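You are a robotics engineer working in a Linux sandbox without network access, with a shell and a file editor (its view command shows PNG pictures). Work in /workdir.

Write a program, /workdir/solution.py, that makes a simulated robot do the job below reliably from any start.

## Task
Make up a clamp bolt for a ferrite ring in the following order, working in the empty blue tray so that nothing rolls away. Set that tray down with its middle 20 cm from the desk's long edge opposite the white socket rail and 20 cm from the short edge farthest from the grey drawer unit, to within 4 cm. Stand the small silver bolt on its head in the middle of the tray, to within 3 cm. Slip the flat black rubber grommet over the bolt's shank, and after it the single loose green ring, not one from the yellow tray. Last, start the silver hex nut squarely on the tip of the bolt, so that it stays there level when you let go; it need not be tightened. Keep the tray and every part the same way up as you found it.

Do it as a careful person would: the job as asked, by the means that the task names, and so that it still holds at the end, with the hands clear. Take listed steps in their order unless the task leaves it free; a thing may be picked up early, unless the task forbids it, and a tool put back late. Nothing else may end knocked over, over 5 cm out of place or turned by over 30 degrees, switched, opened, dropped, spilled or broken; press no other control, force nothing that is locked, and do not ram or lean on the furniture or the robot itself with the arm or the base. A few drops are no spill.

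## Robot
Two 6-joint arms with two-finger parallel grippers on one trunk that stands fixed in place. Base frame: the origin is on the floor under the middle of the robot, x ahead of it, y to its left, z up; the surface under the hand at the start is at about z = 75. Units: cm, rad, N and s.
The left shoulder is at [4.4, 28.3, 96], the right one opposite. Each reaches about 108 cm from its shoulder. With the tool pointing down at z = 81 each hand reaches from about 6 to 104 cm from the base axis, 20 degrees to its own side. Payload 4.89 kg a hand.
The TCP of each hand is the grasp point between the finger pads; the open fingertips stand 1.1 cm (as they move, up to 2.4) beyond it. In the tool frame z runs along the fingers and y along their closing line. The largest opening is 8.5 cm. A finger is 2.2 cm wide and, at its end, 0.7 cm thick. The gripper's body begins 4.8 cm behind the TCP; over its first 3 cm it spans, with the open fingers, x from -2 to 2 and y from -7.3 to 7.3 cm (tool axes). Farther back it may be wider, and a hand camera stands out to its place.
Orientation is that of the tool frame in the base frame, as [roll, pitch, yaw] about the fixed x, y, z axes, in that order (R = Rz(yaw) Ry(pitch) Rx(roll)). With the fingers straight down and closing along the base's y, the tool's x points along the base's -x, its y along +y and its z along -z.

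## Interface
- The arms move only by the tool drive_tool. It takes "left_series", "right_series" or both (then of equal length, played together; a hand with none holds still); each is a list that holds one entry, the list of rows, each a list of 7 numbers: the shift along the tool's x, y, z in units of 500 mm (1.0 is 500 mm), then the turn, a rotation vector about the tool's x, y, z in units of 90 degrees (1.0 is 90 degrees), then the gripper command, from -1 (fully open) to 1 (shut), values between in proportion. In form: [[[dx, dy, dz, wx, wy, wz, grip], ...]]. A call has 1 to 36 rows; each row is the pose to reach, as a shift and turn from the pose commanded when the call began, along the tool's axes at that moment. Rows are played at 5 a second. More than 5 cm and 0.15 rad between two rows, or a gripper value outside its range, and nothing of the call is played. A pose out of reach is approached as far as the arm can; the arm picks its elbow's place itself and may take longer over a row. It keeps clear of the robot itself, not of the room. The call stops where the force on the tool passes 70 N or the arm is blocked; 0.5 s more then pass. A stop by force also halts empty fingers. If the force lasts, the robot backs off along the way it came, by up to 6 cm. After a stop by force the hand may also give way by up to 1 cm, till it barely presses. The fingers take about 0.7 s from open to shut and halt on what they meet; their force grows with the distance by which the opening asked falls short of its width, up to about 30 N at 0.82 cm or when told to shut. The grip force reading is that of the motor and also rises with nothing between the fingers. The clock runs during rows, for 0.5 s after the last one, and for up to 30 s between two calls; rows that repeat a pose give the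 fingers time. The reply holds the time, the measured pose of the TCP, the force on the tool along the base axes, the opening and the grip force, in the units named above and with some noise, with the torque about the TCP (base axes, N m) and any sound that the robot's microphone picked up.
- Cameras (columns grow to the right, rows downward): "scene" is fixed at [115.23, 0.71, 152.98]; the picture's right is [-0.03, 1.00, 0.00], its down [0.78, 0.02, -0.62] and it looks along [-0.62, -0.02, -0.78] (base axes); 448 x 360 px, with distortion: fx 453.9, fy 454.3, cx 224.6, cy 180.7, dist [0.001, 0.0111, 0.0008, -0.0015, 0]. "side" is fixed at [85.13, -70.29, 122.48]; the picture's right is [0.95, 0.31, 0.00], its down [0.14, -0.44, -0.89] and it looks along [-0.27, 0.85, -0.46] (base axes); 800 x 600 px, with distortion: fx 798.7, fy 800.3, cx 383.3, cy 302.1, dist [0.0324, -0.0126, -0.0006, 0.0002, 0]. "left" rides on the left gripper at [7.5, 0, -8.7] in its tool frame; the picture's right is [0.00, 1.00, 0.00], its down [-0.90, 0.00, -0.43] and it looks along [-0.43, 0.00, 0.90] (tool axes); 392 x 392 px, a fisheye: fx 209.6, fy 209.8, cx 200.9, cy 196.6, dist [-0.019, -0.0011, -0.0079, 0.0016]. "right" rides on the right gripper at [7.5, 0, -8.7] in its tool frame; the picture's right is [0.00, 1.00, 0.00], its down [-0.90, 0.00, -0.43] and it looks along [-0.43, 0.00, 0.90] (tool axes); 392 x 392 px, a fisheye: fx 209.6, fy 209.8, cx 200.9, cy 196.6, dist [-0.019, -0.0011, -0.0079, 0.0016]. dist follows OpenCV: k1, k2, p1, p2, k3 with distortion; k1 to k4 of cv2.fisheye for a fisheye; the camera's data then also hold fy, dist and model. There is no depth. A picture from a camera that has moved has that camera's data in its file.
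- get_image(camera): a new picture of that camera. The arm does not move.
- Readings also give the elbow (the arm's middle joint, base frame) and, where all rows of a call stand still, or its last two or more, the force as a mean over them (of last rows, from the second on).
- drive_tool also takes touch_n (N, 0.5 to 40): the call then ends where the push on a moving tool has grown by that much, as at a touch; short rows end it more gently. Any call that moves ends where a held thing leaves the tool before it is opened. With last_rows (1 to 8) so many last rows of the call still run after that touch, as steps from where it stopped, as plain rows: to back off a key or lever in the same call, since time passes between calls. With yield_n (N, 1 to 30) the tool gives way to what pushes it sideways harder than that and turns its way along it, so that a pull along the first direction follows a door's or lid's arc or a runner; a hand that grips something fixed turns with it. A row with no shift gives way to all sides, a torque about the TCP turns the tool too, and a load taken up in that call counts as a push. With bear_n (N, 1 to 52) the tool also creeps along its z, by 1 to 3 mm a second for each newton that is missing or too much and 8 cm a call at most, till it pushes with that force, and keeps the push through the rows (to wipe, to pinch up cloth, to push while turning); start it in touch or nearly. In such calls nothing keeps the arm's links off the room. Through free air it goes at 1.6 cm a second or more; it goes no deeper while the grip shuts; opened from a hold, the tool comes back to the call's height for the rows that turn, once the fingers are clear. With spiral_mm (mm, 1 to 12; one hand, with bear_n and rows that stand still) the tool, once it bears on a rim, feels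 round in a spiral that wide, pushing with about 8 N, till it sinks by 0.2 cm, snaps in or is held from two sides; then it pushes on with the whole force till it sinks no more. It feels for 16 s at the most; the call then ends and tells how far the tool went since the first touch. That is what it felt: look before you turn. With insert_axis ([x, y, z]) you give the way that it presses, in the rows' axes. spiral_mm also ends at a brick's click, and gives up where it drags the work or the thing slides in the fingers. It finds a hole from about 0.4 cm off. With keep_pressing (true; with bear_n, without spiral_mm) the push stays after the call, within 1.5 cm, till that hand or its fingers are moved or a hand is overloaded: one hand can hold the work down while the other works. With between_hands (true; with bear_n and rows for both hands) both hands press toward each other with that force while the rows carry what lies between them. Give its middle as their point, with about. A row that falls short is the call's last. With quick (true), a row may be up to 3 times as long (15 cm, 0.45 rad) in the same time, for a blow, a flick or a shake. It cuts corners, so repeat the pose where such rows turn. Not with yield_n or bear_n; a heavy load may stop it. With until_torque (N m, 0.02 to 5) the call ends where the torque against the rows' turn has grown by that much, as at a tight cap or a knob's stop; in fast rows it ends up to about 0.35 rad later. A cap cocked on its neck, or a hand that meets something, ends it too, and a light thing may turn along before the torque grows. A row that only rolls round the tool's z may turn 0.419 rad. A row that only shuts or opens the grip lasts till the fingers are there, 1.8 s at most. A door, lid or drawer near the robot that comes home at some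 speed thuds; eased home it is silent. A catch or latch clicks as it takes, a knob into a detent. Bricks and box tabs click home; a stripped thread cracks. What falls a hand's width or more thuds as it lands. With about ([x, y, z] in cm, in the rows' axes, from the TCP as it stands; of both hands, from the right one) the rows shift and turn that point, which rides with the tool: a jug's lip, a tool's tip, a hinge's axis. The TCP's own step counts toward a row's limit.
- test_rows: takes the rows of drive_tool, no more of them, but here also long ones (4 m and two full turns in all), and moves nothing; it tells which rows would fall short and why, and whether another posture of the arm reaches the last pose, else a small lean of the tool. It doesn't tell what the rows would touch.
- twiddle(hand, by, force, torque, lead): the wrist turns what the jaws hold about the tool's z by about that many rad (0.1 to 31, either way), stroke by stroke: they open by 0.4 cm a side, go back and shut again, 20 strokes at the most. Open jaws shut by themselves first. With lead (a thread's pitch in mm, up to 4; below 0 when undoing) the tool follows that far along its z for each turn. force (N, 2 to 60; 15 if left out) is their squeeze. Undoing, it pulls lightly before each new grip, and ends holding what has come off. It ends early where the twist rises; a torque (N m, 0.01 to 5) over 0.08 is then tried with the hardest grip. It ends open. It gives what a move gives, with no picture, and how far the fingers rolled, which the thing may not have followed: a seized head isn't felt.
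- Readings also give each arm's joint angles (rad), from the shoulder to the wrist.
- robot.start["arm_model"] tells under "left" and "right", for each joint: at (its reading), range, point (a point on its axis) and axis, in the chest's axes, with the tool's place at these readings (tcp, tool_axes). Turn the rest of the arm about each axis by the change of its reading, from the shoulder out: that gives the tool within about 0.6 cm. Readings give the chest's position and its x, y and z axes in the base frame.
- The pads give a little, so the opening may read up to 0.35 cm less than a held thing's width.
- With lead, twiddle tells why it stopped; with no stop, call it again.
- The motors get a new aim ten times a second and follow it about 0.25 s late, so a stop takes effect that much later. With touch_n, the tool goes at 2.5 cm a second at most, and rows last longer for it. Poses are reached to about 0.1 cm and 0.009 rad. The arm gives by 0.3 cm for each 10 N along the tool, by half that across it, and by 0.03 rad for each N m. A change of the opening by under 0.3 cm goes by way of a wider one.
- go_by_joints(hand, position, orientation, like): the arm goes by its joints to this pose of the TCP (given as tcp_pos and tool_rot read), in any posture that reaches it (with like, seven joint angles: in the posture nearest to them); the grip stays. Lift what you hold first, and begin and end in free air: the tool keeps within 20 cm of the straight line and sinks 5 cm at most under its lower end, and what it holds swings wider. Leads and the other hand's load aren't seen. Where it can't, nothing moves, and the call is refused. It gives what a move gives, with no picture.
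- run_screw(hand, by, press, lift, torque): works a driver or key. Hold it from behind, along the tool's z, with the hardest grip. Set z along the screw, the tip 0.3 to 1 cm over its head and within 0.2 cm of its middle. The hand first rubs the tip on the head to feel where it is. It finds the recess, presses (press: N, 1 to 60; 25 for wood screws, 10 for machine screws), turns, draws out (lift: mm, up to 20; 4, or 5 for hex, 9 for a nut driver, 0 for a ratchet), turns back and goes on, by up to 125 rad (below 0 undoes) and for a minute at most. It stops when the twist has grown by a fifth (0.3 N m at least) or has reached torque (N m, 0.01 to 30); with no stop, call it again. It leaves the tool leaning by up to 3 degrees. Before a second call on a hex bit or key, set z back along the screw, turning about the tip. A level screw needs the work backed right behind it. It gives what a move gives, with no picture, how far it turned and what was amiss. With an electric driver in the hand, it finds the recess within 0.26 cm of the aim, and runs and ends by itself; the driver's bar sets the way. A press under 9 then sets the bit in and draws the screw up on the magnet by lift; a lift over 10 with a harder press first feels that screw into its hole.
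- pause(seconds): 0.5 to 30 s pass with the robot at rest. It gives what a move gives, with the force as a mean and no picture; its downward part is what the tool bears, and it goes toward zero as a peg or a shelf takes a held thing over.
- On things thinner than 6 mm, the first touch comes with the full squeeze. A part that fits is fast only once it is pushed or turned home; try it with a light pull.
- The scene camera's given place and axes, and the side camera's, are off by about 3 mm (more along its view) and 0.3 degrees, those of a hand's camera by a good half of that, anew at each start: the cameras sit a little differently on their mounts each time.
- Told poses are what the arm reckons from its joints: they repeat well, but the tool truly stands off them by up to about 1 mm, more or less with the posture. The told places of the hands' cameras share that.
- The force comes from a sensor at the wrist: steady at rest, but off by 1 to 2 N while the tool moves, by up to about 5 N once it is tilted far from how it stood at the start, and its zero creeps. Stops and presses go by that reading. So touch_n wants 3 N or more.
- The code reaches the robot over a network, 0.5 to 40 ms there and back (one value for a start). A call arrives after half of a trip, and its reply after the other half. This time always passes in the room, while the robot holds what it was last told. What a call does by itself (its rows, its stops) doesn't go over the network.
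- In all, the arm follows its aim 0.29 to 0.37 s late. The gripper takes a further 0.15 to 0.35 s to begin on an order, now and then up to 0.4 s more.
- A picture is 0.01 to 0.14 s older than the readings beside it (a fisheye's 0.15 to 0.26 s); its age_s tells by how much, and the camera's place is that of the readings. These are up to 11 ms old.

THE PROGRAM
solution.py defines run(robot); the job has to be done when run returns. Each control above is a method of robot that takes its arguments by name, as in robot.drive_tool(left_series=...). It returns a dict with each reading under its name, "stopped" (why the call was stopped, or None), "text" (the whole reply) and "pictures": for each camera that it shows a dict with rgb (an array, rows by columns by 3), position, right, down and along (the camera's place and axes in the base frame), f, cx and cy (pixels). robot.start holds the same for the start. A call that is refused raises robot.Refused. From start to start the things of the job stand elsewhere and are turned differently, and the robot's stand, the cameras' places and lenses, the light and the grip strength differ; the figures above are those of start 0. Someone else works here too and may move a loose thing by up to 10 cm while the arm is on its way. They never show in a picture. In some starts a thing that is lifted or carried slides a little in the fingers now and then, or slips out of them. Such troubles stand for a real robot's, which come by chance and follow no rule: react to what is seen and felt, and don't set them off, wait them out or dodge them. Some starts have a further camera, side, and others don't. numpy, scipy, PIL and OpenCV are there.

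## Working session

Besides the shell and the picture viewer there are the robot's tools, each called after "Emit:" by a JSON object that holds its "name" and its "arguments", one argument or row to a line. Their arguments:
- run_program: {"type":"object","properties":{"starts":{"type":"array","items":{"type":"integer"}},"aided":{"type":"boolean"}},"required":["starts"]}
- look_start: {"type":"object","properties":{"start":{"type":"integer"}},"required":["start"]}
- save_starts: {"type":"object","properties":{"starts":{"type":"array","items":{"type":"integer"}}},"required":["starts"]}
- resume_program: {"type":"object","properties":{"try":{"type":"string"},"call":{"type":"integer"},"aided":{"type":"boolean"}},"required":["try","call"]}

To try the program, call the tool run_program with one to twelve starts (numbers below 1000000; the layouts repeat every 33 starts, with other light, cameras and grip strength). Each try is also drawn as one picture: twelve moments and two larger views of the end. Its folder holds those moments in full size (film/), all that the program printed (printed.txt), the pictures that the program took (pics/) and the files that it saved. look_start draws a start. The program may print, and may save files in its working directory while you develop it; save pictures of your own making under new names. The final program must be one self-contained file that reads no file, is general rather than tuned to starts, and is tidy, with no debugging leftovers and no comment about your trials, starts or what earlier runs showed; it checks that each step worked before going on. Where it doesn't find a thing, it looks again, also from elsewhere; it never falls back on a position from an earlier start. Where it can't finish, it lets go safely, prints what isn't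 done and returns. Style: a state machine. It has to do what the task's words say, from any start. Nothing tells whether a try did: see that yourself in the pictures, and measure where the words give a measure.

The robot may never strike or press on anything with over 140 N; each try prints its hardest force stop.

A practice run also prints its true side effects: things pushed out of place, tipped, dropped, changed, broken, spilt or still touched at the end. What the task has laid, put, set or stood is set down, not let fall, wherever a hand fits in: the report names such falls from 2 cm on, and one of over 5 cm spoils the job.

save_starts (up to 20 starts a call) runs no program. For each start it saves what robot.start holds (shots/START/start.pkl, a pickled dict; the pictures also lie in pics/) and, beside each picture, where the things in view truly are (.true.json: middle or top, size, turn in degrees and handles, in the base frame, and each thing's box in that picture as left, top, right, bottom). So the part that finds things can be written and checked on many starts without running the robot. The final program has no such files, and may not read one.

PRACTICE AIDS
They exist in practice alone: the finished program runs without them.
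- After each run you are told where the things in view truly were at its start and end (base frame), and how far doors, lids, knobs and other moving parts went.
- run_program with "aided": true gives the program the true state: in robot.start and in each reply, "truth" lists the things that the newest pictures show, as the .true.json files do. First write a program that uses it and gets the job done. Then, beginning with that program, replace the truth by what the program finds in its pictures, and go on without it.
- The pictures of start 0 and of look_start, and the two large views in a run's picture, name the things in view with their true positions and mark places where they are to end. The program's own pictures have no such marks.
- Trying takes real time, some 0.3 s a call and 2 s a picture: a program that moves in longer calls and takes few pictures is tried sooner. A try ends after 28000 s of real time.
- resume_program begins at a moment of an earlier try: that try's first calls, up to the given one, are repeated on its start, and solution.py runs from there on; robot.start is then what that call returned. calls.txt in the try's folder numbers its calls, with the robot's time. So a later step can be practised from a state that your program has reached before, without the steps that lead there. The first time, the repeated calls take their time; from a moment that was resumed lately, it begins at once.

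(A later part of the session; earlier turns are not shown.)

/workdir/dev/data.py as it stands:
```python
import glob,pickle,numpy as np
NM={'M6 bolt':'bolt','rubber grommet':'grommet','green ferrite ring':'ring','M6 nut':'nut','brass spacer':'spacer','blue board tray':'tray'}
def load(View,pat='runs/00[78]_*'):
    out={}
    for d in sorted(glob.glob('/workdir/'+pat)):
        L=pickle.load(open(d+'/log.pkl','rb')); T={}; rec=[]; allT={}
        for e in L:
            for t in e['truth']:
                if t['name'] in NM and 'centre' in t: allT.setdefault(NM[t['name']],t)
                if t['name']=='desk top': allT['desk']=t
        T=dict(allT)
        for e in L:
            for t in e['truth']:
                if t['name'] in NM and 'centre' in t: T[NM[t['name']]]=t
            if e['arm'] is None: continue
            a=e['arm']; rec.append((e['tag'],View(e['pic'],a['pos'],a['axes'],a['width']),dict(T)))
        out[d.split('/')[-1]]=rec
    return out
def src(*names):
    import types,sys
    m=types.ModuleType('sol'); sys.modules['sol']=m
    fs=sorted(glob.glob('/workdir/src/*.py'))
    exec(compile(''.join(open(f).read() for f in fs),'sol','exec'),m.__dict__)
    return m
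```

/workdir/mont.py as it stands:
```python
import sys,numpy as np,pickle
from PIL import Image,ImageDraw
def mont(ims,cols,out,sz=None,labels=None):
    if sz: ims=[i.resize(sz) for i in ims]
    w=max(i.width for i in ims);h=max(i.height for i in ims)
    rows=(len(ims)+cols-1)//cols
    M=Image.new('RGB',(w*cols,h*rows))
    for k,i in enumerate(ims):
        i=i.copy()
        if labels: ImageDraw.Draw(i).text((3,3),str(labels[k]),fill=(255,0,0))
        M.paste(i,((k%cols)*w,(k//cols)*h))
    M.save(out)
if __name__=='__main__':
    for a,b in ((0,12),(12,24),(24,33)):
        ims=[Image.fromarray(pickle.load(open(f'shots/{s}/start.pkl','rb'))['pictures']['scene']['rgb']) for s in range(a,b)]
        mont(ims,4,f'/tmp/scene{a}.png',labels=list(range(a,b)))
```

```bash
cd /workdir; cat src/d_match.py src/e_big.py
```

```text
@dataclass(frozen=True)
class Part:
    kind: str
    xy: np.ndarray
    z: float = DESK_Z  # the level that it stands on
    yaw: float = 0.0  # where a corner of its hexagon points
    match: float = 0.0  # the share of the picture's detail that its shape explains
    held: bool = False


class Patch:
    """The bit of a picture around some parts. It explains the pixels by the parts' faces,
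    each of whatever colour suits best, so that only their outlines count and not the light."""

    FINE = 2

    def __init__(self, view, parts, margin=3):
        self.view = view
        corners = np.array([
            [*(p.xy + 1.16 * r * unit(a)), p.z + z]
            for p in parts for _, r, _, *levels in SHAPES[p.kind]
            for z in levels for a in np.arange(12) * np.pi / 6])
        outline = view.project(corners)
        self.low = np.floor(outline.min(0)).astype(int) - margin - 2
        self.size = np.ceil(outline.max(0)).astype(int) + margin + 3 - self.low
        steps = [low + (np.arange(n * self.FINE) + 0.5) / self.FINE - 0.5 for low, n in zip(self.low, self.size)]
        rays = view.rays(np.stack(np.meshgrid(*steps), -1))
        self.slopes = np.float32(rays[..., :2] / np.minimum(rays[..., 2:], -0.05))
        self.grain = 1.2 * apart(corners.mean(0), view.eye) / view.focal[0] / self.FINE
        hull = np.zeros(self.size[::-1], np.uint8)
        cv2.fillConvexPoly(hull, cv2.convexHull(np.int32(np.round(outline - self.low))), 1)
        self.mask = cv2.distanceTransform(1 - hull, cv2.DIST_L2, 3) <= margin - 0.5
        pixels = np.stack(np.meshgrid(*map(np.arange, self.size)), -1) + self.low
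        self.places = view.ground(pixels, corners[:, 2].max()) - parts[-1].xy  # from the last part, level with its top
        if parts[0].held:  # only what lies between the pads counts
            self.mask &= np.abs(self.places @ view.axes[:2, 1]) < view.opening / 2 - 0.08
        self.u, self.v = np.meshgrid(*(np.linspace(-1, 1, n, dtype=np.float32) for n in self.size))
        self.ground = [np.ones_like(self.u), self.u, self.v, self.u**2, self.v**2, self.u * self.v]

    def pixels(self, spread=0):
        """The colours under the mask, for each shift of it by up to spread pixels."""
        size = self.size + 2 * spread
        middle = self.low - spread + (size - 1) / 2
        crop = cv2.getRectSubPix(self.view.rgb, tuple(size.tolist()), tuple(middle.tolist()), patchType=cv2.CV_32F)
        return sliding_window_view((crop / 255) ** 1.4, self.mask.shape, (0, 1))[..., self.mask]

    def faces(self, parts, softness):
        """How much of each pixel each face takes up, found by slicing the parts from the top down."""
        slices = []
        for i, part in enumerate(parts):
            for j, (sides, r, hole, foot, top) in enumerate(SHAPES[part.kind]):
                for k, z in enumerate(np.linspace(top, foot, int((top - foot) / 0.18) + 2)):
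                    slices.append((part.z + z, (i, j), k == 0, z == foot, part, sides, r, hole))
        covered, faces = np.zeros(self.slopes.shape[:2], np.float32), {}
        for z, prism, is_top, is_foot, part, sides, r, hole in sorted(slices, key=lambda s: -s[0]):
            xy = self.slopes * np.float32(z - self.view.eye[2]) + np.float32(self.view.eye[:2] - part.xy)
            radius = out = np.hypot(xy[..., 0], xy[..., 1])
            if sides:
                flats = [np.abs(xy @ np.float32(unit(part.yaw + (k + 0.5) * np.pi / 3))) for k in range(3)]
                out = np.maximum(np.maximum(flats[0], flats[1]), flats[2])
            depth = np.minimum(r - out, radius - hole) if hole else r - out
            new = np.maximum(np.clip(depth / self.grain + 0.5, 0, 1) - covered, 0)
            covered += new
            bore = (radius < (r + hole) / 2) & (hole > 0)
            shares = {"top": new} if is_top else {"wall": new * ~bore, "bore": new * bore}
            if is_foot:
                shares["through"] = (1 - covered) * bore
            for name, share in shares.items():
                if hole or name in ("top", "wall"):
                    faces[*prism, name] = faces.get((*prism, name), 0) + share
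        faces["rest"] = 1 - covered
        size = tuple(self.size.tolist())
        return {k: cv2.resize(blur(f, softness * self.FINE), size, interpolation=cv2.INTER_AREA) for k, f in faces.items()}

    def basis(self, parts, softness=1.0):
        faces = self.faces(parts, softness)
        rest = faces.pop("rest")
        columns = [rest * g for g in self.ground]
        for (_, _, name), share in faces.items():
            columns += [share * g for g in self.ground[:{"top": 3, "wall": 2}.get(name, 1)]]
        return np.stack([c[self.mask] for c in columns], 1).astype(float)

    @staticmethod
    def left_over(pixels, basis):
        gram = basis.T @ basis + 1e-3 * np.eye(basis.shape[1])
        return pixels - pixels @ basis @ np.linalg.solve(gram, basis.T)

    def share_explained(self, pixels, parts, softness=1.0):
        plain = np.stack([g[self.mask] for g in self.ground], 1).astype(float)
        miss, detail = ((self.left_over(pixels, b) ** 2).sum((-1, -2)) for b in (self.basis(parts, softness), plain))
        noise = 1e-4 * pixels.shape[-1]
        return 1 - (miss + noise) / (detail + noise)


def search(view, parts, within):
    """Shift the parts together, by up to so many cm, to where they suit the picture best."""
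    patch, lead = Patch(view, parts), parts[0]
    place = at(lead.xy, lead.z + 0.4)
    spread = int(np.ceil(within * view.focal[0] / apart(place, view.eye)))
    pixels = patch.pixels(spread)
    yaws = lead.yaw + np.arange(3 if SHAPES[lead.kind][0][0] else 1) * np.pi / 9
    scores = np.array([patch.share_explained(pixels, [replace(lead, yaw=y), *parts[1:]]) for y in yaws])
    k, dv, du = np.unravel_index(scores.argmax(), scores.shape)
    shift = view.ground(view.project(place) + [du - spread, dv - spread], place[2]) - lead.xy
    parts = [replace(lead, yaw=yaws[k]), *parts[1:]]
    return [replace(p, xy=p.xy + shift, match=float(scores.max())) for p in parts]


def refine(view, parts):
    """Fit place and turn to a fraction of a pixel: of the last part, and of those under it as one."""
    patch = Patch(view, parts)
    pixels = patch.pixels()[0, 0]

    def moved(q):
        steps = [q[1:4]] * (len(parts) - 1) + [q[-3:]]
        return [replace(p, xy=p.xy + d[:2], yaw=p.yaw + 2 * d[2]) for p, d in zip(parts, steps)]

    def miss(q):
        return np.append(patch.left_over(pixels, patch.basis(moved(q), 1 + 2 * q[0])), 0.02 * q)

    def slopes(q):
        here = miss(q)
        return np.stack([(miss(q + 0.004 * e) - here) / 0.004 for e in np.eye(len(q))], 1)

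    limit = np.array([0.3] + [0.4] * 3 * len(parts[:2]))
    q = least_squares(miss, 0 * limit, slopes, (-limit, limit), x_scale=0.05, xtol=3e-3, ftol=1e-3, max_nfev=12).x
    match = float(patch.share_explained(pixels, moved(q), 1 + 2 * q[0]))
    return [replace(p, match=match) for p in moved(q)]


def find_tip(view, bolt, ring):
    """The bolt's place, from the end of it that shines in the ring's dark bore."""
    patch = Patch(view, [ring])
    patch.mask = np.linalg.norm(patch.places, axis=-1) < 0.66
    pixels = patch.pixels()[0, 0]

    def miss(xy):
        faces = patch.faces([replace(bolt, xy=xy), ring], 1.0)
        tip, shank, rim = faces[0, 1, "top"], faces[0, 1, "wall"], faces[1, 0, "top"]
        columns = [patch.ground[0], tip, rim, *(shank * g for g in patch.ground[:4])]
        return (patch.left_over(pixels, np.stack([c[patch.mask] for c in columns], 1).astype(float)) ** 2).sum()

    xy = ring.xy
    for step, n in ((0.1, 3), (0.05, 1), (0.025, 1), (0.012, 1)):
        xy = min(xy + step * np.mgrid[-n:n + 1, -n:n + 1].reshape(2, -1).T, key=miss)
    return xy


def colours(view, part):
    """The colour of a part's top face, of its wall, and of its surroundings."""
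    patch = Patch(view, [part], 4)
    faces, pixels = patch.faces([part], 1.0), patch.pixels()[0, 0] ** (1 / 1.4)
    weights = [sum(f for k, f in faces.items() if k == "rest" == name or k[-1] == name)[patch.mask] ** 4
               for name in ("top", "wall", "rest")]
    return [pixels @ w / (w.sum() + 1e-9) for w in weights]


def colour_suits(view, part):
    top, _, rest = (c + 0.02 for c in colours(view, part))
    red, green, blue = top
    brassy = (green - blue) / (green + blue)
    if part.kind == "ring":
        in_yellow_tray = rest[1] > max(0.8 * rest[0], 1.7 * rest[2])
        return green > 1.1 * max(red, blue) and not in_yellow_tray
    if part.kind == "grommet":
        return top.mean() < min(0.62 * rest.mean(), 0.5) and top.max() < 1.6 * top.min()
    if part.kind == "spacer":
        return brassy > 0.025 and green < 1.02 * red < 1.5 * green
    return brassy < 0.07 and top.max() < 1.33 * top.min() and top.mean() > 0.55 * rest.mean()


def identify(view, xy, z, within):
    """The thing that a spot is likeliest to be. On the desk, only what has plain ground around it counts."""
    fits = []
    for kind in SHAPES:
        part, = search(view, [Part(kind, np.array(xy, float), z)], within)
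        if part.match > 0.4 and colour_suits(view, part):
            part, = refine(view, [part])
            patch = Patch(view, [part], 10 if z == DESK_Z else 6)
            fits.append(replace(part, match=float(patch.share_explained(patch.pixels()[0, 0], [part]))))
    best = max(fits, key=lambda p: p.match, default=None)
    return best if best and best.match > (0.72 if COLOURS.get(best.kind) == "silver" else 0.55) else None


@dataclass(frozen=True)
class Frame:
    """A place and a turn on the desk: the desk's near corner, or the tray's middle."""

    xy: np.ndarray
    yaw: float

    def local(self, xy):
        return turned(xy - self.xy, -self.yaw)

    def place(self, local):
        return self.xy + turned(local, self.yaw)


def find_corner(view):
    """The desk's corner that points at the robot, with the desk in its first quadrant."""
    cell, edge = 0.4, 70
    rgb, seen, xy = view.from_above(view.eye[:2] - 50, view.eye[:2] + 50, DESK_Z, cell)
    red, green, _ = np.moveaxis(blur(rgb, 1.0) + 20, -1, 0)
    wood = np.where(seen, np.clip((red - green) / (red + green), -0.05, 0.15), np.nan).astype(np.float32)
    best = 0.0, None
    for yaw in np.radians(np.arange(-90, 0, 1.0)):
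        grid = Frame(view.eye[:2], yaw).place(xy - view.eye[:2])
        index = np.float32((grid - xy[0, 0]) / cell)
        upright = cv2.remap(wood, index[..., 1], index[..., 0], cv2.INTER_LINEAR, borderValue=np.nan)
        steps = [np.nan_to_num(np.roll(upright, -2, axis) - np.roll(upright, 2, axis)) for axis in (0, 1)]
        steps = np.tanh(np.array(steps) / 0.05)
        score = np.minimum(cv2.blur(steps[0], (edge, 3), anchor=(0, 1)), cv2.blur(steps[1], (3, edge), anchor=(1, 0)))
        if score.max() > best[0]:
            best = score.max(), Frame(grid.reshape(-1, 2)[score.argmax()], yaw)
    if best[0] < 0.45:
        return None
    local = best[1].local(xy)
    quadrants = [seen & np.all(np.abs(local - middle) < 6, -1) for middle in ((8, 8), (8, -8), (-8, 8), (-8, -8))]
    desk, *floor = [np.median(wood[q]) for q in quadrants if q.any()]
    return best[1] if len(floor) >= 2 and desk > max(floor) + 0.03 else None


def blue_footprint(view):
    """What looks blue both at the level of the tray's rim and at that of its foot: (blue, seen, places)."""
    blue = seen = True
    for z in (DESK_Z, DESK_Z + TRAY_HEIGHT):
        rgb, shown, xy = view.from_above(view.eye[:2] - 32, view.eye[:2] + 32, z, 0.1)
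        red, green, b = np.moveaxis(np.float32(rgb) + 8, -1, 0)
        blue, seen = blue & shown & (b > 1.25 * red) & (b > 1.1 * green), seen & shown
    return blue, seen, xy


def tray_is_there(view, tray):
    blue, seen, xy = blue_footprint(view)
    beyond = (np.abs(tray.local(xy)) - TRAY_HALF).max(-1)
    inside, outside = seen & (beyond < -0.7), seen & (beyond > 0.7) & (beyond < 2.5)
    return (inside & ~blue).sum() <= 0.25 * inside.sum() and (outside & blue).sum() <= 0.1 * outside.sum()


def blue_patches(view):
    """Broad blue things as (area, Frame, size), the largest first."""
    blue, _, xy = blue_footprint(view)
    disc = cv2.getStructuringElement(cv2.MORPH_ELLIPSE, (21, 21))
    blue = cv2.morphologyEx(np.uint8(blue), cv2.MORPH_CLOSE, np.ones((5, 5), np.uint8))
    patches = []
    for outline in cv2.findContours(cv2.morphologyEx(blue, cv2.MORPH_OPEN, disc), cv2.RETR_EXTERNAL, cv2.CHAIN_APPROX_NONE)[0]:
        middle, size, angle = cv2.minAreaRect(np.float32(xy[outline[:, 0, 1], outline[:, 0, 0]]))
        frame = Frame(np.array(middle), np.radians(angle + 90 * (size[0] < size[1])))
        patches.append((cv2.contourArea(outline) / 100, frame, np.sort(size)[::-1]))
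    return sorted(patches, key=lambda p: -p[0])


def find_tray(view):
    for area, frame, size in blue_patches(view):
        if np.all(np.abs(size - 2 * TRAY_HALF) < 0.8) and area > 0.8 * size.prod():
            return frame
    return None
```

```bash
cd /workdir; cat src/f_arm.py
```

```text
@dataclass(frozen=True)
class Pose:
    """The fingers point down and close across the heading; a tilt leans them along the heading."""

    pos: np.ndarray
    heading: float
    tilt: float = 0.0

    @property
    def axes(self):
        (c, s), (ct, st) = unit(self.heading), unit(self.tilt)
        return np.array([[-ct * c, -s, st * c], [-ct * s, c, st * s], [-st, 0.0, -ct]])

    def shifted(self, xy=(0.0, 0.0), z=0.0):
        return replace(self, pos=self.pos + at(xy, z))

    @staticmethod
    def putting(offset, place, heading, tilt=0.0):
        """The pose that puts a point, given in the tool frame, at a place."""
        return Pose(place - Pose(place, heading, tilt).axes @ offset, heading, tilt)

    @staticmethod
    def gripping(xy, z, heading, tilt, opening):
        """The pose that has the fingers around xy with their lowest, rounded, corner at z."""
        radius, side = 0.4, np.clip(tilt / 0.1, -1, 1)
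        pose = Pose.putting([0.45 * side, 0, fingertip(opening) - radius], at(xy, z + radius), heading, tilt)
        return pose.shifted(z=(FINGER_HALF - radius - 0.45) * abs(np.sin(tilt)))


class Arm:
    """One arm with its gripper and its camera."""

    def __init__(self, robot, name):
        self.robot, self.name = robot, name
        model, chest = robot.start["arm_model"][name], np.array(robot.start["chest position"])
        point, axis = np.array(model["point"]), np.array(model["axis"])
        self.base = chest + point[0]
        self.length = sum(np.linalg.norm(np.cross(point[b] - point[a], axis[1])) for a, b in ((1, 3), (3, 4)))
        self.sidestep = (point[5] - point[0]) @ axis[1]
        self.link = abs((point[6] - point[5]) @ axis[5])
        self.hand = abs((model["tcp"] - point[5]) @ axis[6])
        self.asked = FULL_OPENING
        self.load = None  # the opening on the thing that is held
        self.bias = np.zeros(3)  # how far off its camera is told to be, in the tool frame
        self.read(robot.start)
        self.camera = self.in_hand(robot.start["pictures"][name]["position"])

    def read(self, reply, aim=None):
        """The arm scatters about its aim. Rows count from that aim, so pose follows the readings only in part."""
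        self.tcp = np.array(reply[f"{self.name}_tcp_pos"], float)
        self.axes = Rotation.from_euler("xyz", reply[f"{self.name}_tool_rot"]).as_matrix()
        self.opening = reply[f"{self.name}_width"]
        heading, tilt = np.arctan2(-self.axes[0, 1], self.axes[1, 1]), np.arctan2(-self.axes[2, 0], -self.axes[2, 2])
        on_aim = aim is not None and not reply["stopped"] and apart(aim, self.tcp) < 0.2
        self.pose = Pose(aim + 0.3 * (self.tcp - aim) if on_aim else self.tcp, heading, tilt)

    def in_hand(self, point):
        return (point - self.tcp) @ self.axes

    def wrist(self, pose):
        return pose.pos - self.hand * pose.axes[:, 2] - self.base

    def bearing(self, wrist):
        """The heading of the plane in which the arm bends."""
        return np.arctan2(wrist[1], wrist[0]) - np.arcsin(np.clip(self.sidestep / np.hypot(*wrist[:2]), -1, 1))

    def strain(self, pose):
        """How awkward a pose is for this arm: infinite if out of reach."""
        wrist, axes = self.wrist(pose), pose.axes
        c, s = unit(self.bearing(wrist))
        x, y, z = axes[:, 2]
        link = np.array([-z * c, -z * s, x * c + y * s])
        link /= np.linalg.norm(link)
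        stretch = apart(wrist, self.link * link + self.sidestep * np.array([-s, c, 0])) / self.length
        roll = abs(np.arctan2(axes[:, 1] @ link, -axes[:, 0] @ link))
        return 0.5 * stretch + 0.03 * roll if 0.3 < stretch < 0.97 and roll < 2.8 else np.inf

    def can_roll(self, poses):
        """Whether the wrist gets from each of these headings to the next by the short way."""
        rolls = [wrap(p.heading - self.bearing(self.wrist(p))) for p in poses]
        return max(np.abs(rolls)) < 2.7 and np.all(np.abs(np.diff(rolls)) < np.pi)

    def path(self, goal, step):
        """Poses up to the goal. The wrist goes straight and never rolls through its limit."""
        ends = self.pose, goal
        wrists = [self.wrist(p) for p in ends]
        rolls = [wrap(p.heading - self.bearing(w)) for p, w in zip(ends, wrists)]
        turn = abs(rolls[1] + self.bearing(wrists[1]) - rolls[0] - self.bearing(wrists[0]))
        lean = abs(goal.tilt - self.pose.tilt)
        length = apart(*wrists) + self.hand * (lean + turn * max(abs(p.tilt) for p in ends))
        count = int(np.ceil(max(length / step, (np.hypot(turn, lean) + 0.3 * apart(*wrists) / 50) / 0.13, 1)))
        first, last = ([*w[:2], p.pos[2], r, p.tilt] for w, p, r in zip(wrists, ends, rolls))
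        poses = []
        for *wrist, z, roll, tilt in np.linspace(first, last, count + 1)[1:]:
            heading = self.bearing(wrist) + roll
            poses.append(Pose(at(self.base[:2] + wrist + self.hand * np.sin(tilt) * unit(heading), z), heading, tilt))
        return poses

    def drive(self, poses, openings=None, **options):
        """Play these poses in one call; tells why the robot stopped it, if it did."""
        openings = np.full(len(poses), self.asked) if openings is None else openings
        self.asked = openings[-1]
        rows = np.array([
            [*(p.pos - self.pose.pos) @ self.axes / 50,
             *Rotation.from_matrix(self.axes.T @ p.axes).as_rotvec() / (np.pi / 2), 1 - 2 * opening / FULL_OPENING]
            for p, opening in zip(poses, openings)]).tolist()
        reply = self.robot.drive_tool(**{f"{self.name}_series": [rows]}, **options)
        self.read(reply, poses[-1].pos)
        if self.load is not None and self.opening < self.load - min(0.25, 0.6 * self.load):
            self.load = None
            raise Setback("the load slipped out of the fingers")
        return reply["stopped"]

    def move(self, goal, step=4.5):
        while True:
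            poses = self.path(goal, step)
            stopped = self.drive(poses[:33] + poses[:33][-1:] * 3)
            if stopped or apart(self.pose.pos, poses[:33][-1].pos) > 1.0:
                raise Setback(f"the {self.name} arm did not get there: {stopped or 'out of reach'}")
            if len(poses) <= 33:
                return

    def travel(self, goal, opening=FULL_OPENING):
        """Take the empty hand somewhere, well above the things on the desk."""
        clear = DESK_Z + 8.0
        if self.pose.pos[2] < clear - 1:
            self.move(self.pose.shifted(z=clear - self.pose.pos[2]))
        self.asked = opening
        if goal.pos[2] < clear - 1:
            self.move(goal.shifted(z=clear - goal.pos[2]))
        self.move(goal)

    def settle(self, goal, within=0.035):
        """Come down to a pose again and again till the hand stands right on it."""
        for _ in range(6):
            self.move(goal)
            if apart(self.tcp[:2], goal.pos[:2]) < within:
                return
            self.move(goal.shifted(z=0.4))
        self.move(goal)

    def lower(self, goal, beyond=0.35):
        """Go slowly down to a pose, and a little beyond, till something is touched.
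        Returns how far above the pose that was, or None if there was no touch."""
        height = np.inf
        for _ in range(4):
            if not self.drive(self.path(goal.shifted(z=-beyond), 0.17)[:36], touch_n=4):
                return None
            before, height = height, self.tcp[2] - goal.pos[2]
            if height < 0.2 or before - height < 0.1:
                break
        return height

    def close(self, width):
        """Grip a thing of about this width; tells whether that is what the fingers met.
        They close by small steps, as a light part would jump and sit askew if they struck it."""
        steps = np.arange(max(width - 0.6, 0.0), self.asked - 0.3, 0.33)[::-1]
        openings = np.append(np.repeat(steps, 4), [steps[-1]] * 4)[-36:]
        self.drive([self.pose] * len(openings), openings)
        self.load = self.opening if max(width - 0.25, 0.1) < self.opening < width + 0.25 else None
        return self.load is not None

    def release(self, gap=1.0):
        self.asked, self.load = min(self.opening + gap, FULL_OPENING), None
        self.drive([self.pose] * 7)

    def park(self):
        self.travel(Pose(np.array([45.0, 1.25 * self.base[1], DESK_Z + 23]), 0.0))

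    def look(self):
        picture = self.robot.get_image(camera=self.name)["pictures"][self.name]
        return View(picture, self.tcp, self.axes, self.opening, self.bias)
```

```bash
cd /workdir; cat src/g_job.py
```

```text
HEADINGS = np.radians(np.arange(0, 360, 10))
TILTS = np.array([0.0, -0.1, 0.1, -0.2, 0.2, -0.3, 0.3, -0.4, 0.4, -0.5, 0.5, -0.6])


def room_for_fingers(obstacles, xy, heading, tilt, opening):
    """The gap between the nearest obstacle and the fingers."""
    along, across = turned(obstacles - xy, -heading).T
    lean = TRAY_HEIGHT * np.tan(tilt)
    gaps = np.maximum(along - FINGER_HALF - max(-lean, 0), -along - FINGER_HALF - max(lean, 0))
    gaps = np.hypot(np.maximum(gaps, 0), np.maximum(np.abs(across) - opening / 2 - FINGER_THICK, 0))
    return gaps.min(initial=np.inf)


def wide_of(kind):
    """The opening with which the fingers come down around a part."""
    return 2 * SHAPES[kind][0][1] + 1.2


def grip_headings(part):
    return part.yaw + np.pi / 6 + np.arange(6) * np.pi / 3 if part.kind == "nut" else HEADINGS


def tray_walls(tray):
    steps = np.linspace(-1, 1, 31)
    return tray.place((TRAY_HALF - TRAY_SKIN) * [p for s in steps for p in ((s, -1), (s, 1), (-1, s), (1, s))])


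@dataclass(frozen=True)
class Hold:
    """Something in the fingers."""

    kind: str
    offset: np.ndarray  # the middle of its foot, in the tool frame
    turn: float = 0.0  # its yaw from the hand's heading


class State(Enum):
    FIND_DESK = auto()
    SURVEY = auto()
    SET_TRAY = auto()
    STAND_BOLT = auto()
    ADD_GROMMET = auto()
    ADD_RING = auto()
    START_NUT = auto()
    INSPECT = auto()
    LET_GO = auto()
    DONE = auto()
    GIVE_UP = auto()


ASIDE = [(way * x, 0.0) for way in (-1, 1) for x in (3.7, 3.9, 4.1, 4.3)]  # places in the tray beside the stack
BUILD = [State.STAND_BOLT, State.ADD_GROMMET, State.ADD_RING, State.START_NUT, State.DONE]


class Job:
    """The state machine. Each state's method returns the next state; a Setback leads to LET_GO."""

    TRIES = 6

    def __init__(self, robot):
        self.arms = [Arm(robot, "right"), Arm(robot, "left")]
        self.arm = None  # the one at work
        self.corner = None
        self.tray = None  # once it stands at its goal
        self.tray_leads = []
        self.spots = []
        self.stack = []
        self.fitter = None  # the arm that builds the stack
        self.axis = None  # the bolt's place
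        self.hold = None

    def run(self):
        handlers = {
            State.FIND_DESK: self.find_desk,
            State.SURVEY: self.survey,
            State.SET_TRAY: self.set_tray,
            State.STAND_BOLT: self.stand_bolt,
            State.ADD_GROMMET: lambda: self.mount("grommet"),
            State.ADD_RING: lambda: self.mount("ring"),
            State.START_NUT: lambda: self.mount("nut"),
            State.INSPECT: self.inspect,
            State.LET_GO: self.let_go,
        }
        state, tries = State.FIND_DESK, Counter()
        while state in handlers:
            tries[state] += 1
            if tries[state] > self.TRIES * (5 if state in (State.INSPECT, State.LET_GO) else 1):
                state = State.GIVE_UP
                break
            try:
                state = handlers[state]()
            except Setback as setback:
                print(f"{state.name}: {setback}")
                state = State.LET_GO
        self.finish(state)

    # Looking

    def use(self, arm):
        if arm is not self.arm:
            for other in [self.arm] if self.arm else self.arms:
                if other is not arm:
                    other.park()
            self.arm = arm

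    def easiest(self, options):
        """Of options (cost, arm, poses, ...), the cheapest whose poses are all within reach."""
        best, choice = np.inf, None
        for cost, arm, poses, *rest in options:
            cost += 0.1 * (arm is not self.arm)
            if cost < best:
                cost += max(arm.strain(p) for p in poses) + 0.02 * abs(wrap(poses[0].heading - arm.pose.heading))
                if cost < best:
                    best, choice = cost, (arm, poses[0], *rest)
        if choice is None:
            raise Setback("it is out of reach")
        return choice

    def look_at(self, xy, distance=17.0, slant=0.35, headings=HEADINGS):
        """A picture in which this place is at a slant from the way that the fingers point."""
        ray = distance * np.array([-np.sin(slant), 0, np.cos(slant)])
        arm, pose = self.easiest(
            (abs(tilt) + 0.7 * max(tilt, 0), arm, [Pose.putting(arm.camera + ray, at(xy, DESK_Z), heading, tilt)])
            for tilt, heading, arm in product(TILTS, headings, self.arms))
        self.use(arm)
        arm.travel(pose)
        return arm.look()

    def on_desk(self, xy):
        local = self.corner.local(xy)
        return np.all((local > 0) & (local < DESK_SIZE), -1)

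    def within_reach(self, xy):
        return min(apart(xy, arm.base[:2]) for arm in self.arms) < 104

    def level(self, xy):
        return TRAY_FLOOR if self.tray and np.all(np.abs(self.tray.local(xy)) < TRAY_HALF) else DESK_Z

    def scan(self, shift=0.0):
        """Look over all of the desk that is within reach."""
        self.spots, self.tray_leads = [], []
        for row, across in enumerate(np.arange(12.0, DESK_SIZE[0], 20) + shift):
            for along in (np.arange(12.0, DESK_SIZE[1], 21) + shift)[::-1 if row % 2 else 1]:
                xy = self.corner.place([across, along])
                if self.within_reach(xy):
                    view = self.look_at(xy, 28, 0.15)
                    self.spots += find_spots(view, self.on_desk)[0]
                    self.tray_leads += [(area, frame.xy) for area, frame, _ in blue_patches(view)
                                        if 20 < area < 200 and self.on_desk(frame.xy)]

    def best_lead(self, colour, tried):
        """The place with the clearest spots of this colour, and how clear they are."""
        spots = [s for s in self.spots if s.colour == colour and self.within_reach(s.xy)
                 and all(apart(s.xy, xy) > 1.5 for xy in tried)]
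        scores = [s.weight / 100 + sum(sorted(t.weight for t in spots if apart(s.xy, t.xy) < 1.3)[-2:]) / 2 for s in spots]
        return (spots[np.argmax(scores)].xy, max(scores)) if spots else (None, 0.0)

    def locate(self, kind):
        """A loose part of this kind and the obstacles around it, from a close look."""
        for least, shift in ((0.55, 0.0), (0.3, 9.0), (0.05, None)):
            tried = [part.xy for part in self.stack[:1]]
            for _ in range(6):
                xy, score = self.best_lead(COLOURS[kind], tried)
                if score < least:
                    break
                view = self.look_at(xy)
                spots, obstacles = find_spots(view, self.on_desk)
                self.spots = [s for s in self.spots if apart(s.xy, xy) > 2.5]
                self.spots += [replace(s, weight=1.5 * s.weight) for s in spots if apart(s.xy, xy) < 13]
                seed = min((s.xy for s in spots if apart(s.xy, xy) < 2.0), key=lambda p: apart(p, xy), default=xy)
                part = identify(view, seed, self.level(seed), 1.0)
                if part and part.kind == kind:
                    return part, obstacles[np.linalg.norm(obstacles - part.xy, axis=1) > SHAPES[kind][0][1] + 1.3]
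                tried.append(xy)
            if shift is not None:
                self.scan(shift)
        raise Setback(f"the {kind} is nowhere to be seen")

    def locate_tray(self):
        for shift in (9.0, None):
            for _, xy in sorted(self.tray_leads, key=lambda lead: -lead[0])[:3]:
                for _ in range(2):
                    view = self.look_at(xy, 25, 0.1)
                    tray, patches = find_tray(view), blue_patches(view)
                    if tray:
                        self.tray_leads = [(np.inf, tray.xy)]
                        return tray, view
                    xy = patches[0][1].xy if patches else xy
            if shift is not None:
                self.scan(shift)
        raise Setback("the tray is nowhere to be seen")

    def measure(self, parts, within=0.7):
        """Where these parts stand now, by a new picture from where the hand is."""
        view = self.arm.look()
        parts = refine(view, search(view, parts, within))
        if parts[0].match < 0.6:
            raise Setback(f"the {parts[-1].kind} is no longer where it was")
        if len(parts) == 3:
            parts[0] = replace(parts[0], xy=find_tip(view, parts[0], parts[2]))
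        return parts

    def sight(self, parts):
        """Where these parts stand, seen from two opposite sides so that the camera's error cancels."""
        place, arm = at(parts[0].xy, DESK_Z + 5.2), self.fitter
        _, pose = self.easiest((0, arm, [Pose(place, heading), Pose(place, heading + np.pi)]) for heading in HEADINGS)
        self.use(arm)
        arm.travel(pose)
        first = self.measure(parts, 1.2)
        arm.move(Pose(place, pose.heading + np.pi))
        second = self.measure(parts, 1.2)
        print("held views", [(100 * at(b.xy - a.xy, 0) / 2 @ arm.axes)[:2].round().tolist() for a, b in zip(first, second)], arm.bias.round(2))
        if len(parts) < 3:
            arm.bias += at(second[-1].xy - first[-1].xy, 0) / 2 @ arm.axes
        return [replace(a, xy=(a.xy + b.xy) / 2) for a, b in zip(first, second)]

    # Handling

    def around(self, part, obstacles=()):
        """What the fingers have to keep clear of when they go for this part. All in the tray is known."""
        stack = [p.xy + SHAPES[p.kind][0][1] * unit(a) for p in self.stack if p is not part for a in HEADINGS]
        return np.vstack([tray_walls(self.tray), *stack, *(obstacles if part.z == DESK_Z else ())])

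    def any_grip(self, part, obstacles):
        """The easiest grip on a part, with upright fingers if they reach that far."""
        opening, obstacles = wide_of(part.kind), self.around(part, obstacles)

        def options():
            for tilt, heading in product(TILTS, grip_headings(part)):
                pose = Pose.gripping(part.xy, part.z, heading, tilt, opening)
                crowding = max(1.2 - room_for_fingers(obstacles, part.xy, heading, tilt, opening), 0)
                cost = 0.7 * (tilt != 0) + abs(tilt) + max(tilt, 0) + 2 * crowding**2
                yield from ((cost, arm, [pose, pose.shifted(z=6)]) for arm in self.arms)

        return *self.easiest(options()), [0.0]

    def centring_grip(self, part, obstacles=()):
        """Upright grips of the fitter from different sides, which leave a part right between the fingers.
        None where they are out of reach or have no room."""
        arm, opening, obstacles = self.fitter, wide_of(part.kind), self.around(part, obstacles)
        options = []
        for heading, way in product(grip_headings(part), (1, -1)):
            turns = way * np.radians(GRIP_TURNS[part.kind])
            poses = [Pose.gripping(part.xy, part.z, heading + turn, 0.0, opening) for turn in turns]
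            room = min(room_for_fingers(obstacles, part.xy, heading + t, 0.0, opening) for t in np.linspace(0, turns[-1], 7))
            if room > 0.15 and arm.can_roll(poses) and np.isfinite(arm.strain(poses[0].shifted(z=6))):
                options.append((max(1.2 - room, 0), arm, poses, turns))
        return self.easiest(options) if options else None

    def pick(self, part, arm, pose, turns):
        """Grip a part where it stands, once for each of these turns of the hand. Returns its place."""
        (width, height), opening = GRIPS[part.kind], wide_of(part.kind)
        self.use(arm)
        arm.travel(pose.shifted(z=CARRY + 0.4), opening + 2.5)
        xy = self.measure([part])[0].xy
        pose = Pose.gripping(xy, part.z, pose.heading, pose.tilt, opening)
        arm.asked = opening
        arm.move(pose.shifted(z=2.6))
        touch = arm.lower(pose)
        if touch is None or touch > 0.3:
            raise Setback(f"the fingers did not get down beside the {part.kind}")
        for turn in turns:
            if turn:
                arm.release(opening - width)
            grip = Pose.gripping(xy, part.z + touch + height, pose.heading + turn, pose.tilt, width)
            arm.move(grip.shifted(z=0.3))
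            arm.move(grip)
            if not arm.close(width):
                raise Setback(f"the fingers closed on {arm.opening:.2f} cm, not on the {part.kind}")
            offset = arm.in_hand(at(xy, part.z + touch)) * [1, 0, 1]
            xy = (arm.tcp + arm.axes @ offset)[:2]
        self.spots = [s for s in self.spots if apart(s.xy, part.xy) > 2.0]
        self.hold = Hold(part.kind, offset, part.yaw - arm.pose.heading)
        return xy

    def carry(self, pose):
        """Lift the load clear of the desk and take it to this pose."""
        arm = self.arm
        arm.move(arm.pose.shifted(z=pose.pos[2] - arm.pose.pos[2]), 1.0)
        arm.move(pose, 2.5)

    def set_down(self, pose, slack):
        """Let go of the load once it is borne, if that is near enough to where it should be."""
        arm = self.arm
        touch = arm.lower(pose)
        if touch is None or touch > slack:
            raise Setback(f"the {self.hold.kind} did not come down onto its seat")
        self.leave()

    def leave(self):
        self.arm.release()
        self.hold = None
        self.arm.move(self.arm.pose.shifted(z=CARRY), 1.0)

    def put_in_tray(self, places):
        """Stand the held part on the tray's floor, at whichever place leaves most room."""
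        arm, hold = self.arm, self.hold
        obstacles = self.around(Part(hold.kind, self.tray.xy, TRAY_FLOOR))

        def options():
            for xy, heading in product(self.tray.place(places), HEADINGS):
                pose = Pose.putting(hold.offset, at(xy, TRAY_FLOOR), heading, arm.pose.tilt)
                crowding = max(1.2 - room_for_fingers(obstacles, xy, heading, pose.tilt, arm.opening + 1.0), 0)
                room = np.linalg.norm(obstacles - xy, axis=1).min()
                yield 2 * crowding**2 - room, arm, [pose, pose.shifted(z=CARRY)], xy

        _, pose, xy = self.easiest(options())
        self.carry(pose.shifted(z=CARRY))
        self.set_down(pose, 1.0)
        self.spots.append(Spot(xy, COLOURS[hold.kind], 3.0))
        return Part(hold.kind, xy, TRAY_FLOOR)

    def seen_in_hand(self):
        arm, hold, view = self.arm, self.hold, self.arm.look()
        foot = arm.tcp + arm.axes @ hold.offset
        part, = search(view, [Part(hold.kind, foot[:2], foot[2], arm.pose.heading + hold.turn, held=True)], 0.45)
        for _ in range(2):
            part, = refine(view, [part])
        return arm.in_hand(at(part.xy, part.z))[:2], part.match

    # States

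    def find_desk(self):
        for xy in ((50, -8), (45, 5), (45, -22), (62, -5), (35, -8)):
            self.corner = find_corner(self.look_at(xy, 29, 0.15, [0.0]))
            if self.corner:
                return State.SURVEY
        raise Setback("the desk's corner is nowhere to be seen")

    def survey(self):
        self.scan()
        return State.SET_TRAY

    def set_tray(self):
        goal = self.corner.place(TRAY_GOAL)
        obstacles = find_spots(self.look_at(goal, 24, 0.1), self.on_desk)[1]
        tray, view = self.locate_tray()
        obstacles = np.vstack([obstacles, find_spots(view, self.on_desk)[1]])
        obstacles = obstacles[np.any(np.abs(tray.local(obstacles)) > TRAY_HALF + 1.5, -1)]
        width, height = GRIPS["tray"]

        def grips():
            for tilt, side, along, flip in product(TILTS, range(4), (0, -3, 3), (0, np.pi)):
                outward, wall = unit(side * np.pi / 2), side * np.pi / 2 + np.pi / 2
                xy = tray.place(outward * (TRAY_HALF - TRAY_SKIN / 2) + along * unit(wall))
                pose = Pose.gripping(xy, DESK_Z + height, tray.yaw + wall + flip, tilt, width)
                crowding = max(1.2 - room_for_fingers(obstacles, xy, pose.heading, tilt, 2.2), 0)
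                cost = abs(tilt) + 0.15 * apart(xy, tray.xy) + 2 * crowding**2
                yield from ((cost, arm, [pose, pose.shifted(z=6)]) for arm in self.arms)

        arm, grip = self.easiest(grips())
        offset = (at(tray.xy, DESK_Z) - grip.pos) @ grip.axes

        def places():
            near = obstacles[np.linalg.norm(obstacles - goal, axis=1) < 15]
            for shift, turn in product([(0, 0)] + [r * unit(a) for r in (1.1, 2.2) for a in HEADINGS[::3]], HEADINGS):
                place = Frame(goal + shift, tray.yaw + turn)
                room = np.linalg.norm(np.maximum(np.abs(place.local(near)) - TRAY_HALF, 0), axis=1).min(initial=9)
                pose = Pose.putting(offset, at(place.xy, DESK_Z), grip.heading + turn, grip.tilt)
                if room > 0.3:
                    yield 0.2 * np.hypot(*shift) + 0.2 * max(3.5 - room, 0) ** 2, arm, [pose, pose.shifted(z=6)], place

        _, pose, place = self.easiest(places())
        self.use(arm)
        arm.travel(grip.shifted(z=2.5), 2.2)
        if not tray_is_there(arm.look(), tray):
            raise Setback("the tray is no longer where it was")
        if arm.lower(grip, 0.0) is not None:
            raise Setback("the fingers did not get down astride the tray's wall")
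        if not arm.close(width):
            raise Setback("the fingers missed the tray's wall")
        self.hold = Hold("tray", offset)
        self.tray_leads = [(np.inf, place.xy), (200, (tray.xy + place.xy) / 2), (199, tray.xy)]
        self.carry(pose.shifted(z=CARRY))
        self.set_down(pose, 1.0)
        return State.INSPECT

    def stand_bolt(self):
        bolt, obstacles = self.locate("bolt")
        self.pick(bolt, *self.any_grip(bolt, obstacles))
        self.stack = [self.put_in_tray([(0.0, 0.0)])]
        return State.INSPECT

    def mount(self, kind):
        """Put a part onto the bolt. One that can't be centred where it lies is brought into the tray first."""
        part, obstacles = self.locate(kind)
        grip = self.centring_grip(part, obstacles)
        if not grip:
            self.pick(part, *self.any_grip(part, obstacles))
            self.put_in_tray(ASIDE)
            return State.INSPECT
        if kind == "grommet":  # its hole is too tight for the camera alone, so the fingers centre the bolt too
            bolt, = self.stack
            self.axis = self.pick(bolt, *self.centring_grip(bolt))
            self.stack = [replace(bolt, xy=self.axis)]
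            self.leave()
        self.pick(part, *grip)
        arm, hold, axis, seat = self.arm, self.hold, self.axis, TRAY_FLOOR + SEATS[kind]
        arm.move(arm.pose.shifted(z=0.5), 1.0)
        gripped, m0 = self.seen_in_hand()
        _, pose = self.easiest((0, arm, [Pose.putting(hold.offset, at(axis, seat), heading)]) for heading in HEADINGS)
        over_tip = pose.shifted(z=SEATS["nut"] - SEATS[kind] + 0.35)
        self.carry(over_tip.shifted(z=1.0))
        now, m1 = self.seen_in_hand()
        print("held", kind, hold.offset.round(2), (gripped - hold.offset[:2]).round(2), (now - gripped).round(2), round(m0, 2), round(m1, 2))
        for _ in range(6):
            arm.settle(over_tip)
            touch = arm.lower(pose)
            if touch is None or abs(touch) > 0.2:
                raise Setback(f"the {kind} did not come down onto its seat")
            if kind != "nut" or apart(arm.tcp[:2], pose.pos[:2]) < 0.035:
                break
        self.leave()
        self.stack.append(Part(kind, axis, seat, pose.heading + hold.turn))
        return State.INSPECT

    def inspect(self):
        """See how far the job has come."""
        if not self.stack:
            self.tray = self.locate_tray()[0]
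            if apart(self.corner.local(self.tray.xy), TRAY_GOAL) > 3.0:
                self.tray = None
                return State.SET_TRAY
            self.fitter = min(self.arms, key=lambda arm: apart(arm.base[:2], self.tray.xy))
            return State.STAND_BOLT
        before = self.axis
        self.stack = self.sight(self.stack)
        seen = self.stack[0].xy
        if len(self.stack) == 1:
            before = self.axis = seen
        elif len(self.stack) < 4:
            self.axis = self.axis + (seen - self.axis) * np.interp(apart(seen, self.axis), [0.1, 0.2], [0.2, 1.0])
        print("held sight", before.round(2), [(100 * (p.xy - before)).round().tolist() for p in self.stack])
        return BUILD[len(self.stack)]

    def let_go(self):
        """Set down whatever is held, clear of the stack, and take the hand away."""
        arm = self.arm
        if self.hold and arm.load is None:
            self.spots.append(Spot(arm.tcp[:2], COLOURS.get(self.hold.kind), 3.0))
        elif self.hold and self.stack and self.hold.kind != "bolt":
            self.put_in_tray(ASIDE)
            return State.INSPECT
        elif self.hold:
            arm.lower(arm.pose.shifted(z=DESK_Z + 2.0 - arm.pose.pos[2]), 0.0)
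        self.leave()
        return State.INSPECT if self.corner else State.FIND_DESK

    def finish(self, state):
        self.arm.park()
        if state is not State.DONE:
            steps = ["tray", *SEATS][len(self.stack) + (self.tray is not None):]
            print("Not done:", ", ".join(steps))


def run(robot):
    Job(robot).run()
```

```bash
cd /workdir; cat dev/rec.py; cat dev/quick.py; cat dev/fits.py; ls runs | tail -20; ls runs/018_start1
```

```text
# ---------------- dev recorder ----------------
import pickle as _pk, sys as _sys, time as _time, traceback as _tb
_LOG = []; _T = {}; _ST = {"t": 0.0, "calls": 0}
_NM = {'M6 bolt': 'bolt', 'rubber grommet': 'grommet', 'green ferrite ring': 'ring', 'M6 nut': 'nut', 'brass spacer': 'spacer', 'blue board tray': 'tray'}
def _upd(rep):
    for t in rep.get('truth') or []:
        if t['name'] in _NM and 'centre' in t: _T[_NM[t['name']]] = t
def _tr():
    return ' '.join(f"{k[0]}({t['centre'][0]},{t['centre'][1]},{t['centre'][2]}{'' if not t.get('tilt') else ',T%d' % t['tilt']})" for k, t in sorted(_T.items()) if k != 'spacer')
class _Robot:
    def __init__(s, r): s.r = r; s.start = r.start; s.Refused = r.Refused; _upd(r.start)
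    def get_image(s, **k):
        _ST['calls'] += 1; rep = s.r.get_image(**k); _upd(rep); _ST['pic'] = rep['pictures'][k['camera']]; return rep
    def drive_tool(s, **k):
        _ST['calls'] += 1; rep = s.r.drive_tool(**k); _upd(rep); _ST['t'] = rep['time']; _ST['rep'] = rep
        j = _ST.get('job')
        if j and j.hold and j.hold.kind in _T and any(_NM.get(t['name']) == j.hold.kind for t in rep.get('truth') or []):
            n = j.arm.name; R = Rotation.from_euler('xyz', rep[n + '_tool_rot']).as_matrix(); t = _T[j.hold.kind]
            o = (np.array(t['centre']) - rep[n + '_tcp_pos']) @ R
            if _ST.get('hold') is not j.hold: _ST['hold'] = j.hold; _ST['o'] = o
            if np.linalg.norm(o - _ST['o']) > (0.24 if j.hold.kind != 'tray' else .6): _say('SLIDE', j.hold.kind, (o - _ST['o']).round(2), 'tilt', t['tilt'], 'w', rep[n + '_width']); _print('SLIDE', _OUT[-1]); _ST['o'] = o
        if rep['stopped'] and 'changed by as much' not in rep['stopped']: _say('STOP', rep['stopped'], rep['text'][-300:].replace('\n', ' '))
        return rep
    def __getattr__(s, n): return getattr(s.r, n)
def _say(*a): _OUT.append(f"[{_ST['calls']} {_ST['t']:.0f}s] " + ' '.join(str(x) for x in a))
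_OUT = []
_look = Arm.look
def _look2(self):
    v = _look(self); f = _sys._getframe(1); names = []
    while f and len(names) < 3:
        if not f.f_code.co_name.startswith(('_', '<', 'run')): names.append(f.f_code.co_name)
        f = f.f_back
    _LOG.append(dict(tag='/'.join(names[::-1]), cam=self.name, pic=_ST['pic'], T=dict(_T), call=_ST['calls'], fits=[], arm=dict(pos=self.tcp, axes=self.axes, width=self.opening, bias=self.bias.copy())))
    return v
Arm.look = _look2
_refine = refine
def refine(view, parts, *a, **k):
    out = _refine(view, parts, *a, **k)
    _LOG[-1]['fits'].append([dict(vars(p)) for p in out])
    _say(f"  #{len(_LOG)-1} {_LOG[-1]['tag']}", ' '.join(f"{p.kind}{'H' if p.held else ''}({p.xy[0]:.2f},{p.xy[1]:.2f})" for p in out), f"m{out[0].match:.2f}")
    return out
def _wrap(cls, name, fmt):
    f = getattr(cls, name)
    def g(self, *a, **k):
        r = f(self, *a, **k); _say(name, fmt(self, a, r)); return r
    g.__code__ = g.__code__.replace(co_name='_' + name); setattr(cls, name, g)
_wrap(Arm, 'lower', lambda s, a, r: f"{s.name} {None if r is None else round(r, 2)} err {(s.tcp - a[0].pos)[:2].round(2)} F{_ST['rep'][s.name + '_contact_force']} h{s.pose.heading:.2f} t{s.pose.tilt:.2f}")
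_wrap(Arm, 'close', lambda s, a, r: f"{r} w{s.opening} gf{_ST['rep'][s.name + '_gripper_force']}")
for _n in ('find_desk', 'survey', 'set_tray', 'stand_bolt', 'mount', 'inspect', 'let_go'):
    _wrap(Job, _n, lambda s, a, r: f"{a} -> {r.name} {_tr()}")
_ji = Job.__init__
def _jinit(self, r): _ji(self, r); _ST['job'] = self
Job.__init__ = _jinit
_print = print
def print(*a):
    _say('PRINT', *a)
    if not str(a[0]).startswith('held'): _print(f"[{_ST['calls']}]", *a)
_run = run
def run(robot):
    t = _time.process_time()
    try: _run(_Robot(robot))
    except Exception: _print(_tb.format_exc()[-1500:])
    finally:
        _pk.dump(_LOG, open('log.pkl', 'wb')); open('trace.txt', 'w').write('\n'.join(_OUT) + '\n')
        _print(_tr(), 'calls', _ST['calls'], 'pics', len(_LOG), 'cpu', round(_time.process_time() - t))
def _quick_desk(self):
    import pickle
    d=[t for t in self.arms[0].robot.start['truth'] if t['name']=='desk top'][0]
    c=np.array(d.get('top',d.get('centre'))[:2]); yaw=np.radians(-45)
    self.corner=Frame(c-turned(DESK_SIZE/2,yaw),yaw)
    self.spots=[Spot(np.array(_T[k]['centre'][:2]),COLOURS[k],3.) for k in COLOURS if k in _T]
    self.tray_leads=[(160,np.array(_T['tray']['centre'][:2]))]
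    return State.SET_TRAY
Job.find_desk=_quick_desk
import sys,pickle,numpy as np,cv2
sys.path.insert(0,'/workdir'); sys.path.insert(0,'/workdir/dev')
from mont import mont
from PIL import Image
import data
S=data.src()
def view(e): a=e['arm']; return S.View(e['pic'],a['pos'],a['axes'],a['width'],a.get('bias',np.zeros(3)))
def crop(e,parts=None,half=35,sc=5,draw=True,centre=None):
    v=view(e); parts=parts if parts is not None else [S.Part(**p) for f in e['fits'][:1] for p in f]
    c=v.project(S.at(parts[0].xy,parts[0].z+.6)).astype(int) if parts else np.array([200,200])
    if centre is not None: c=np.array(centre)
    im=np.array(Image.fromarray(v.rgb).crop((c[0]-half,c[1]-half,c[0]+half,c[1]+half)).resize((2*half*sc,)*2,Image.BICUBIC))
    for p in parts if draw else []:
        for sides,r,hole,foot,top in S.SHAPES[p.kind]:
            for rr,z,n in ((r,top,sides),(r,foot,sides),(hole,top,0)):
                if not rr: continue
                a=p.yaw+np.arange(n or 40)*2*np.pi/(n or 40); R=rr/np.cos(np.pi/n) if n else rr
                uv=(v.project(S.at(p.xy+R*np.stack([np.cos(a),np.sin(a)],1),p.z+z))-(c-half)+.5)*sc-.5
                cv2.polylines(im,[np.int32(uv*16)],True,(255,0,0) if z==top else (255,255,0),1,cv2.LINE_AA,4)
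    return Image.fromarray(im)
def show(items,cols=6,half=35,sc=4,draw=True,both=False):
    ims=[];lab=[]
    for run,idx in items:
        L=pickle.load(open(f'/workdir/runs/{run}/log.pkl','rb'))
        for i in idx:
            e=L[i]; seen=set()
            for f in e['fits'][::-1] or [[]]:
                key=bool(f and f[0].get('held'))
                if key in seen: continue
                seen.add(key)
                if not key and f: f=max([g for g in e['fits'] if not g[0].get('held')],key=lambda g:g[0]['match'])
                for d in ((False,True) if both else (draw,)):
                    ims.append(crop(e,[S.Part(**p) for p in f],half,sc,d)); lab.append(f"{run[4:]} #{i} {e['tag'][-14:]}")
    mont(ims,cols,'/tmp/v.png',labels=lab)
012_start30
013_start0
014_start0
014_start12
015_start0
015_start12
016_start0
016_start12
016_start30
016_start4
017_start12
017_start30
018_start1
018_start2
018_start3
018_start5
018_start6
018_start7
018_start8
018_start9
calls.txt
film
film.png
log.pkl
pics
printed.txt
solution.py
trace.txt
```

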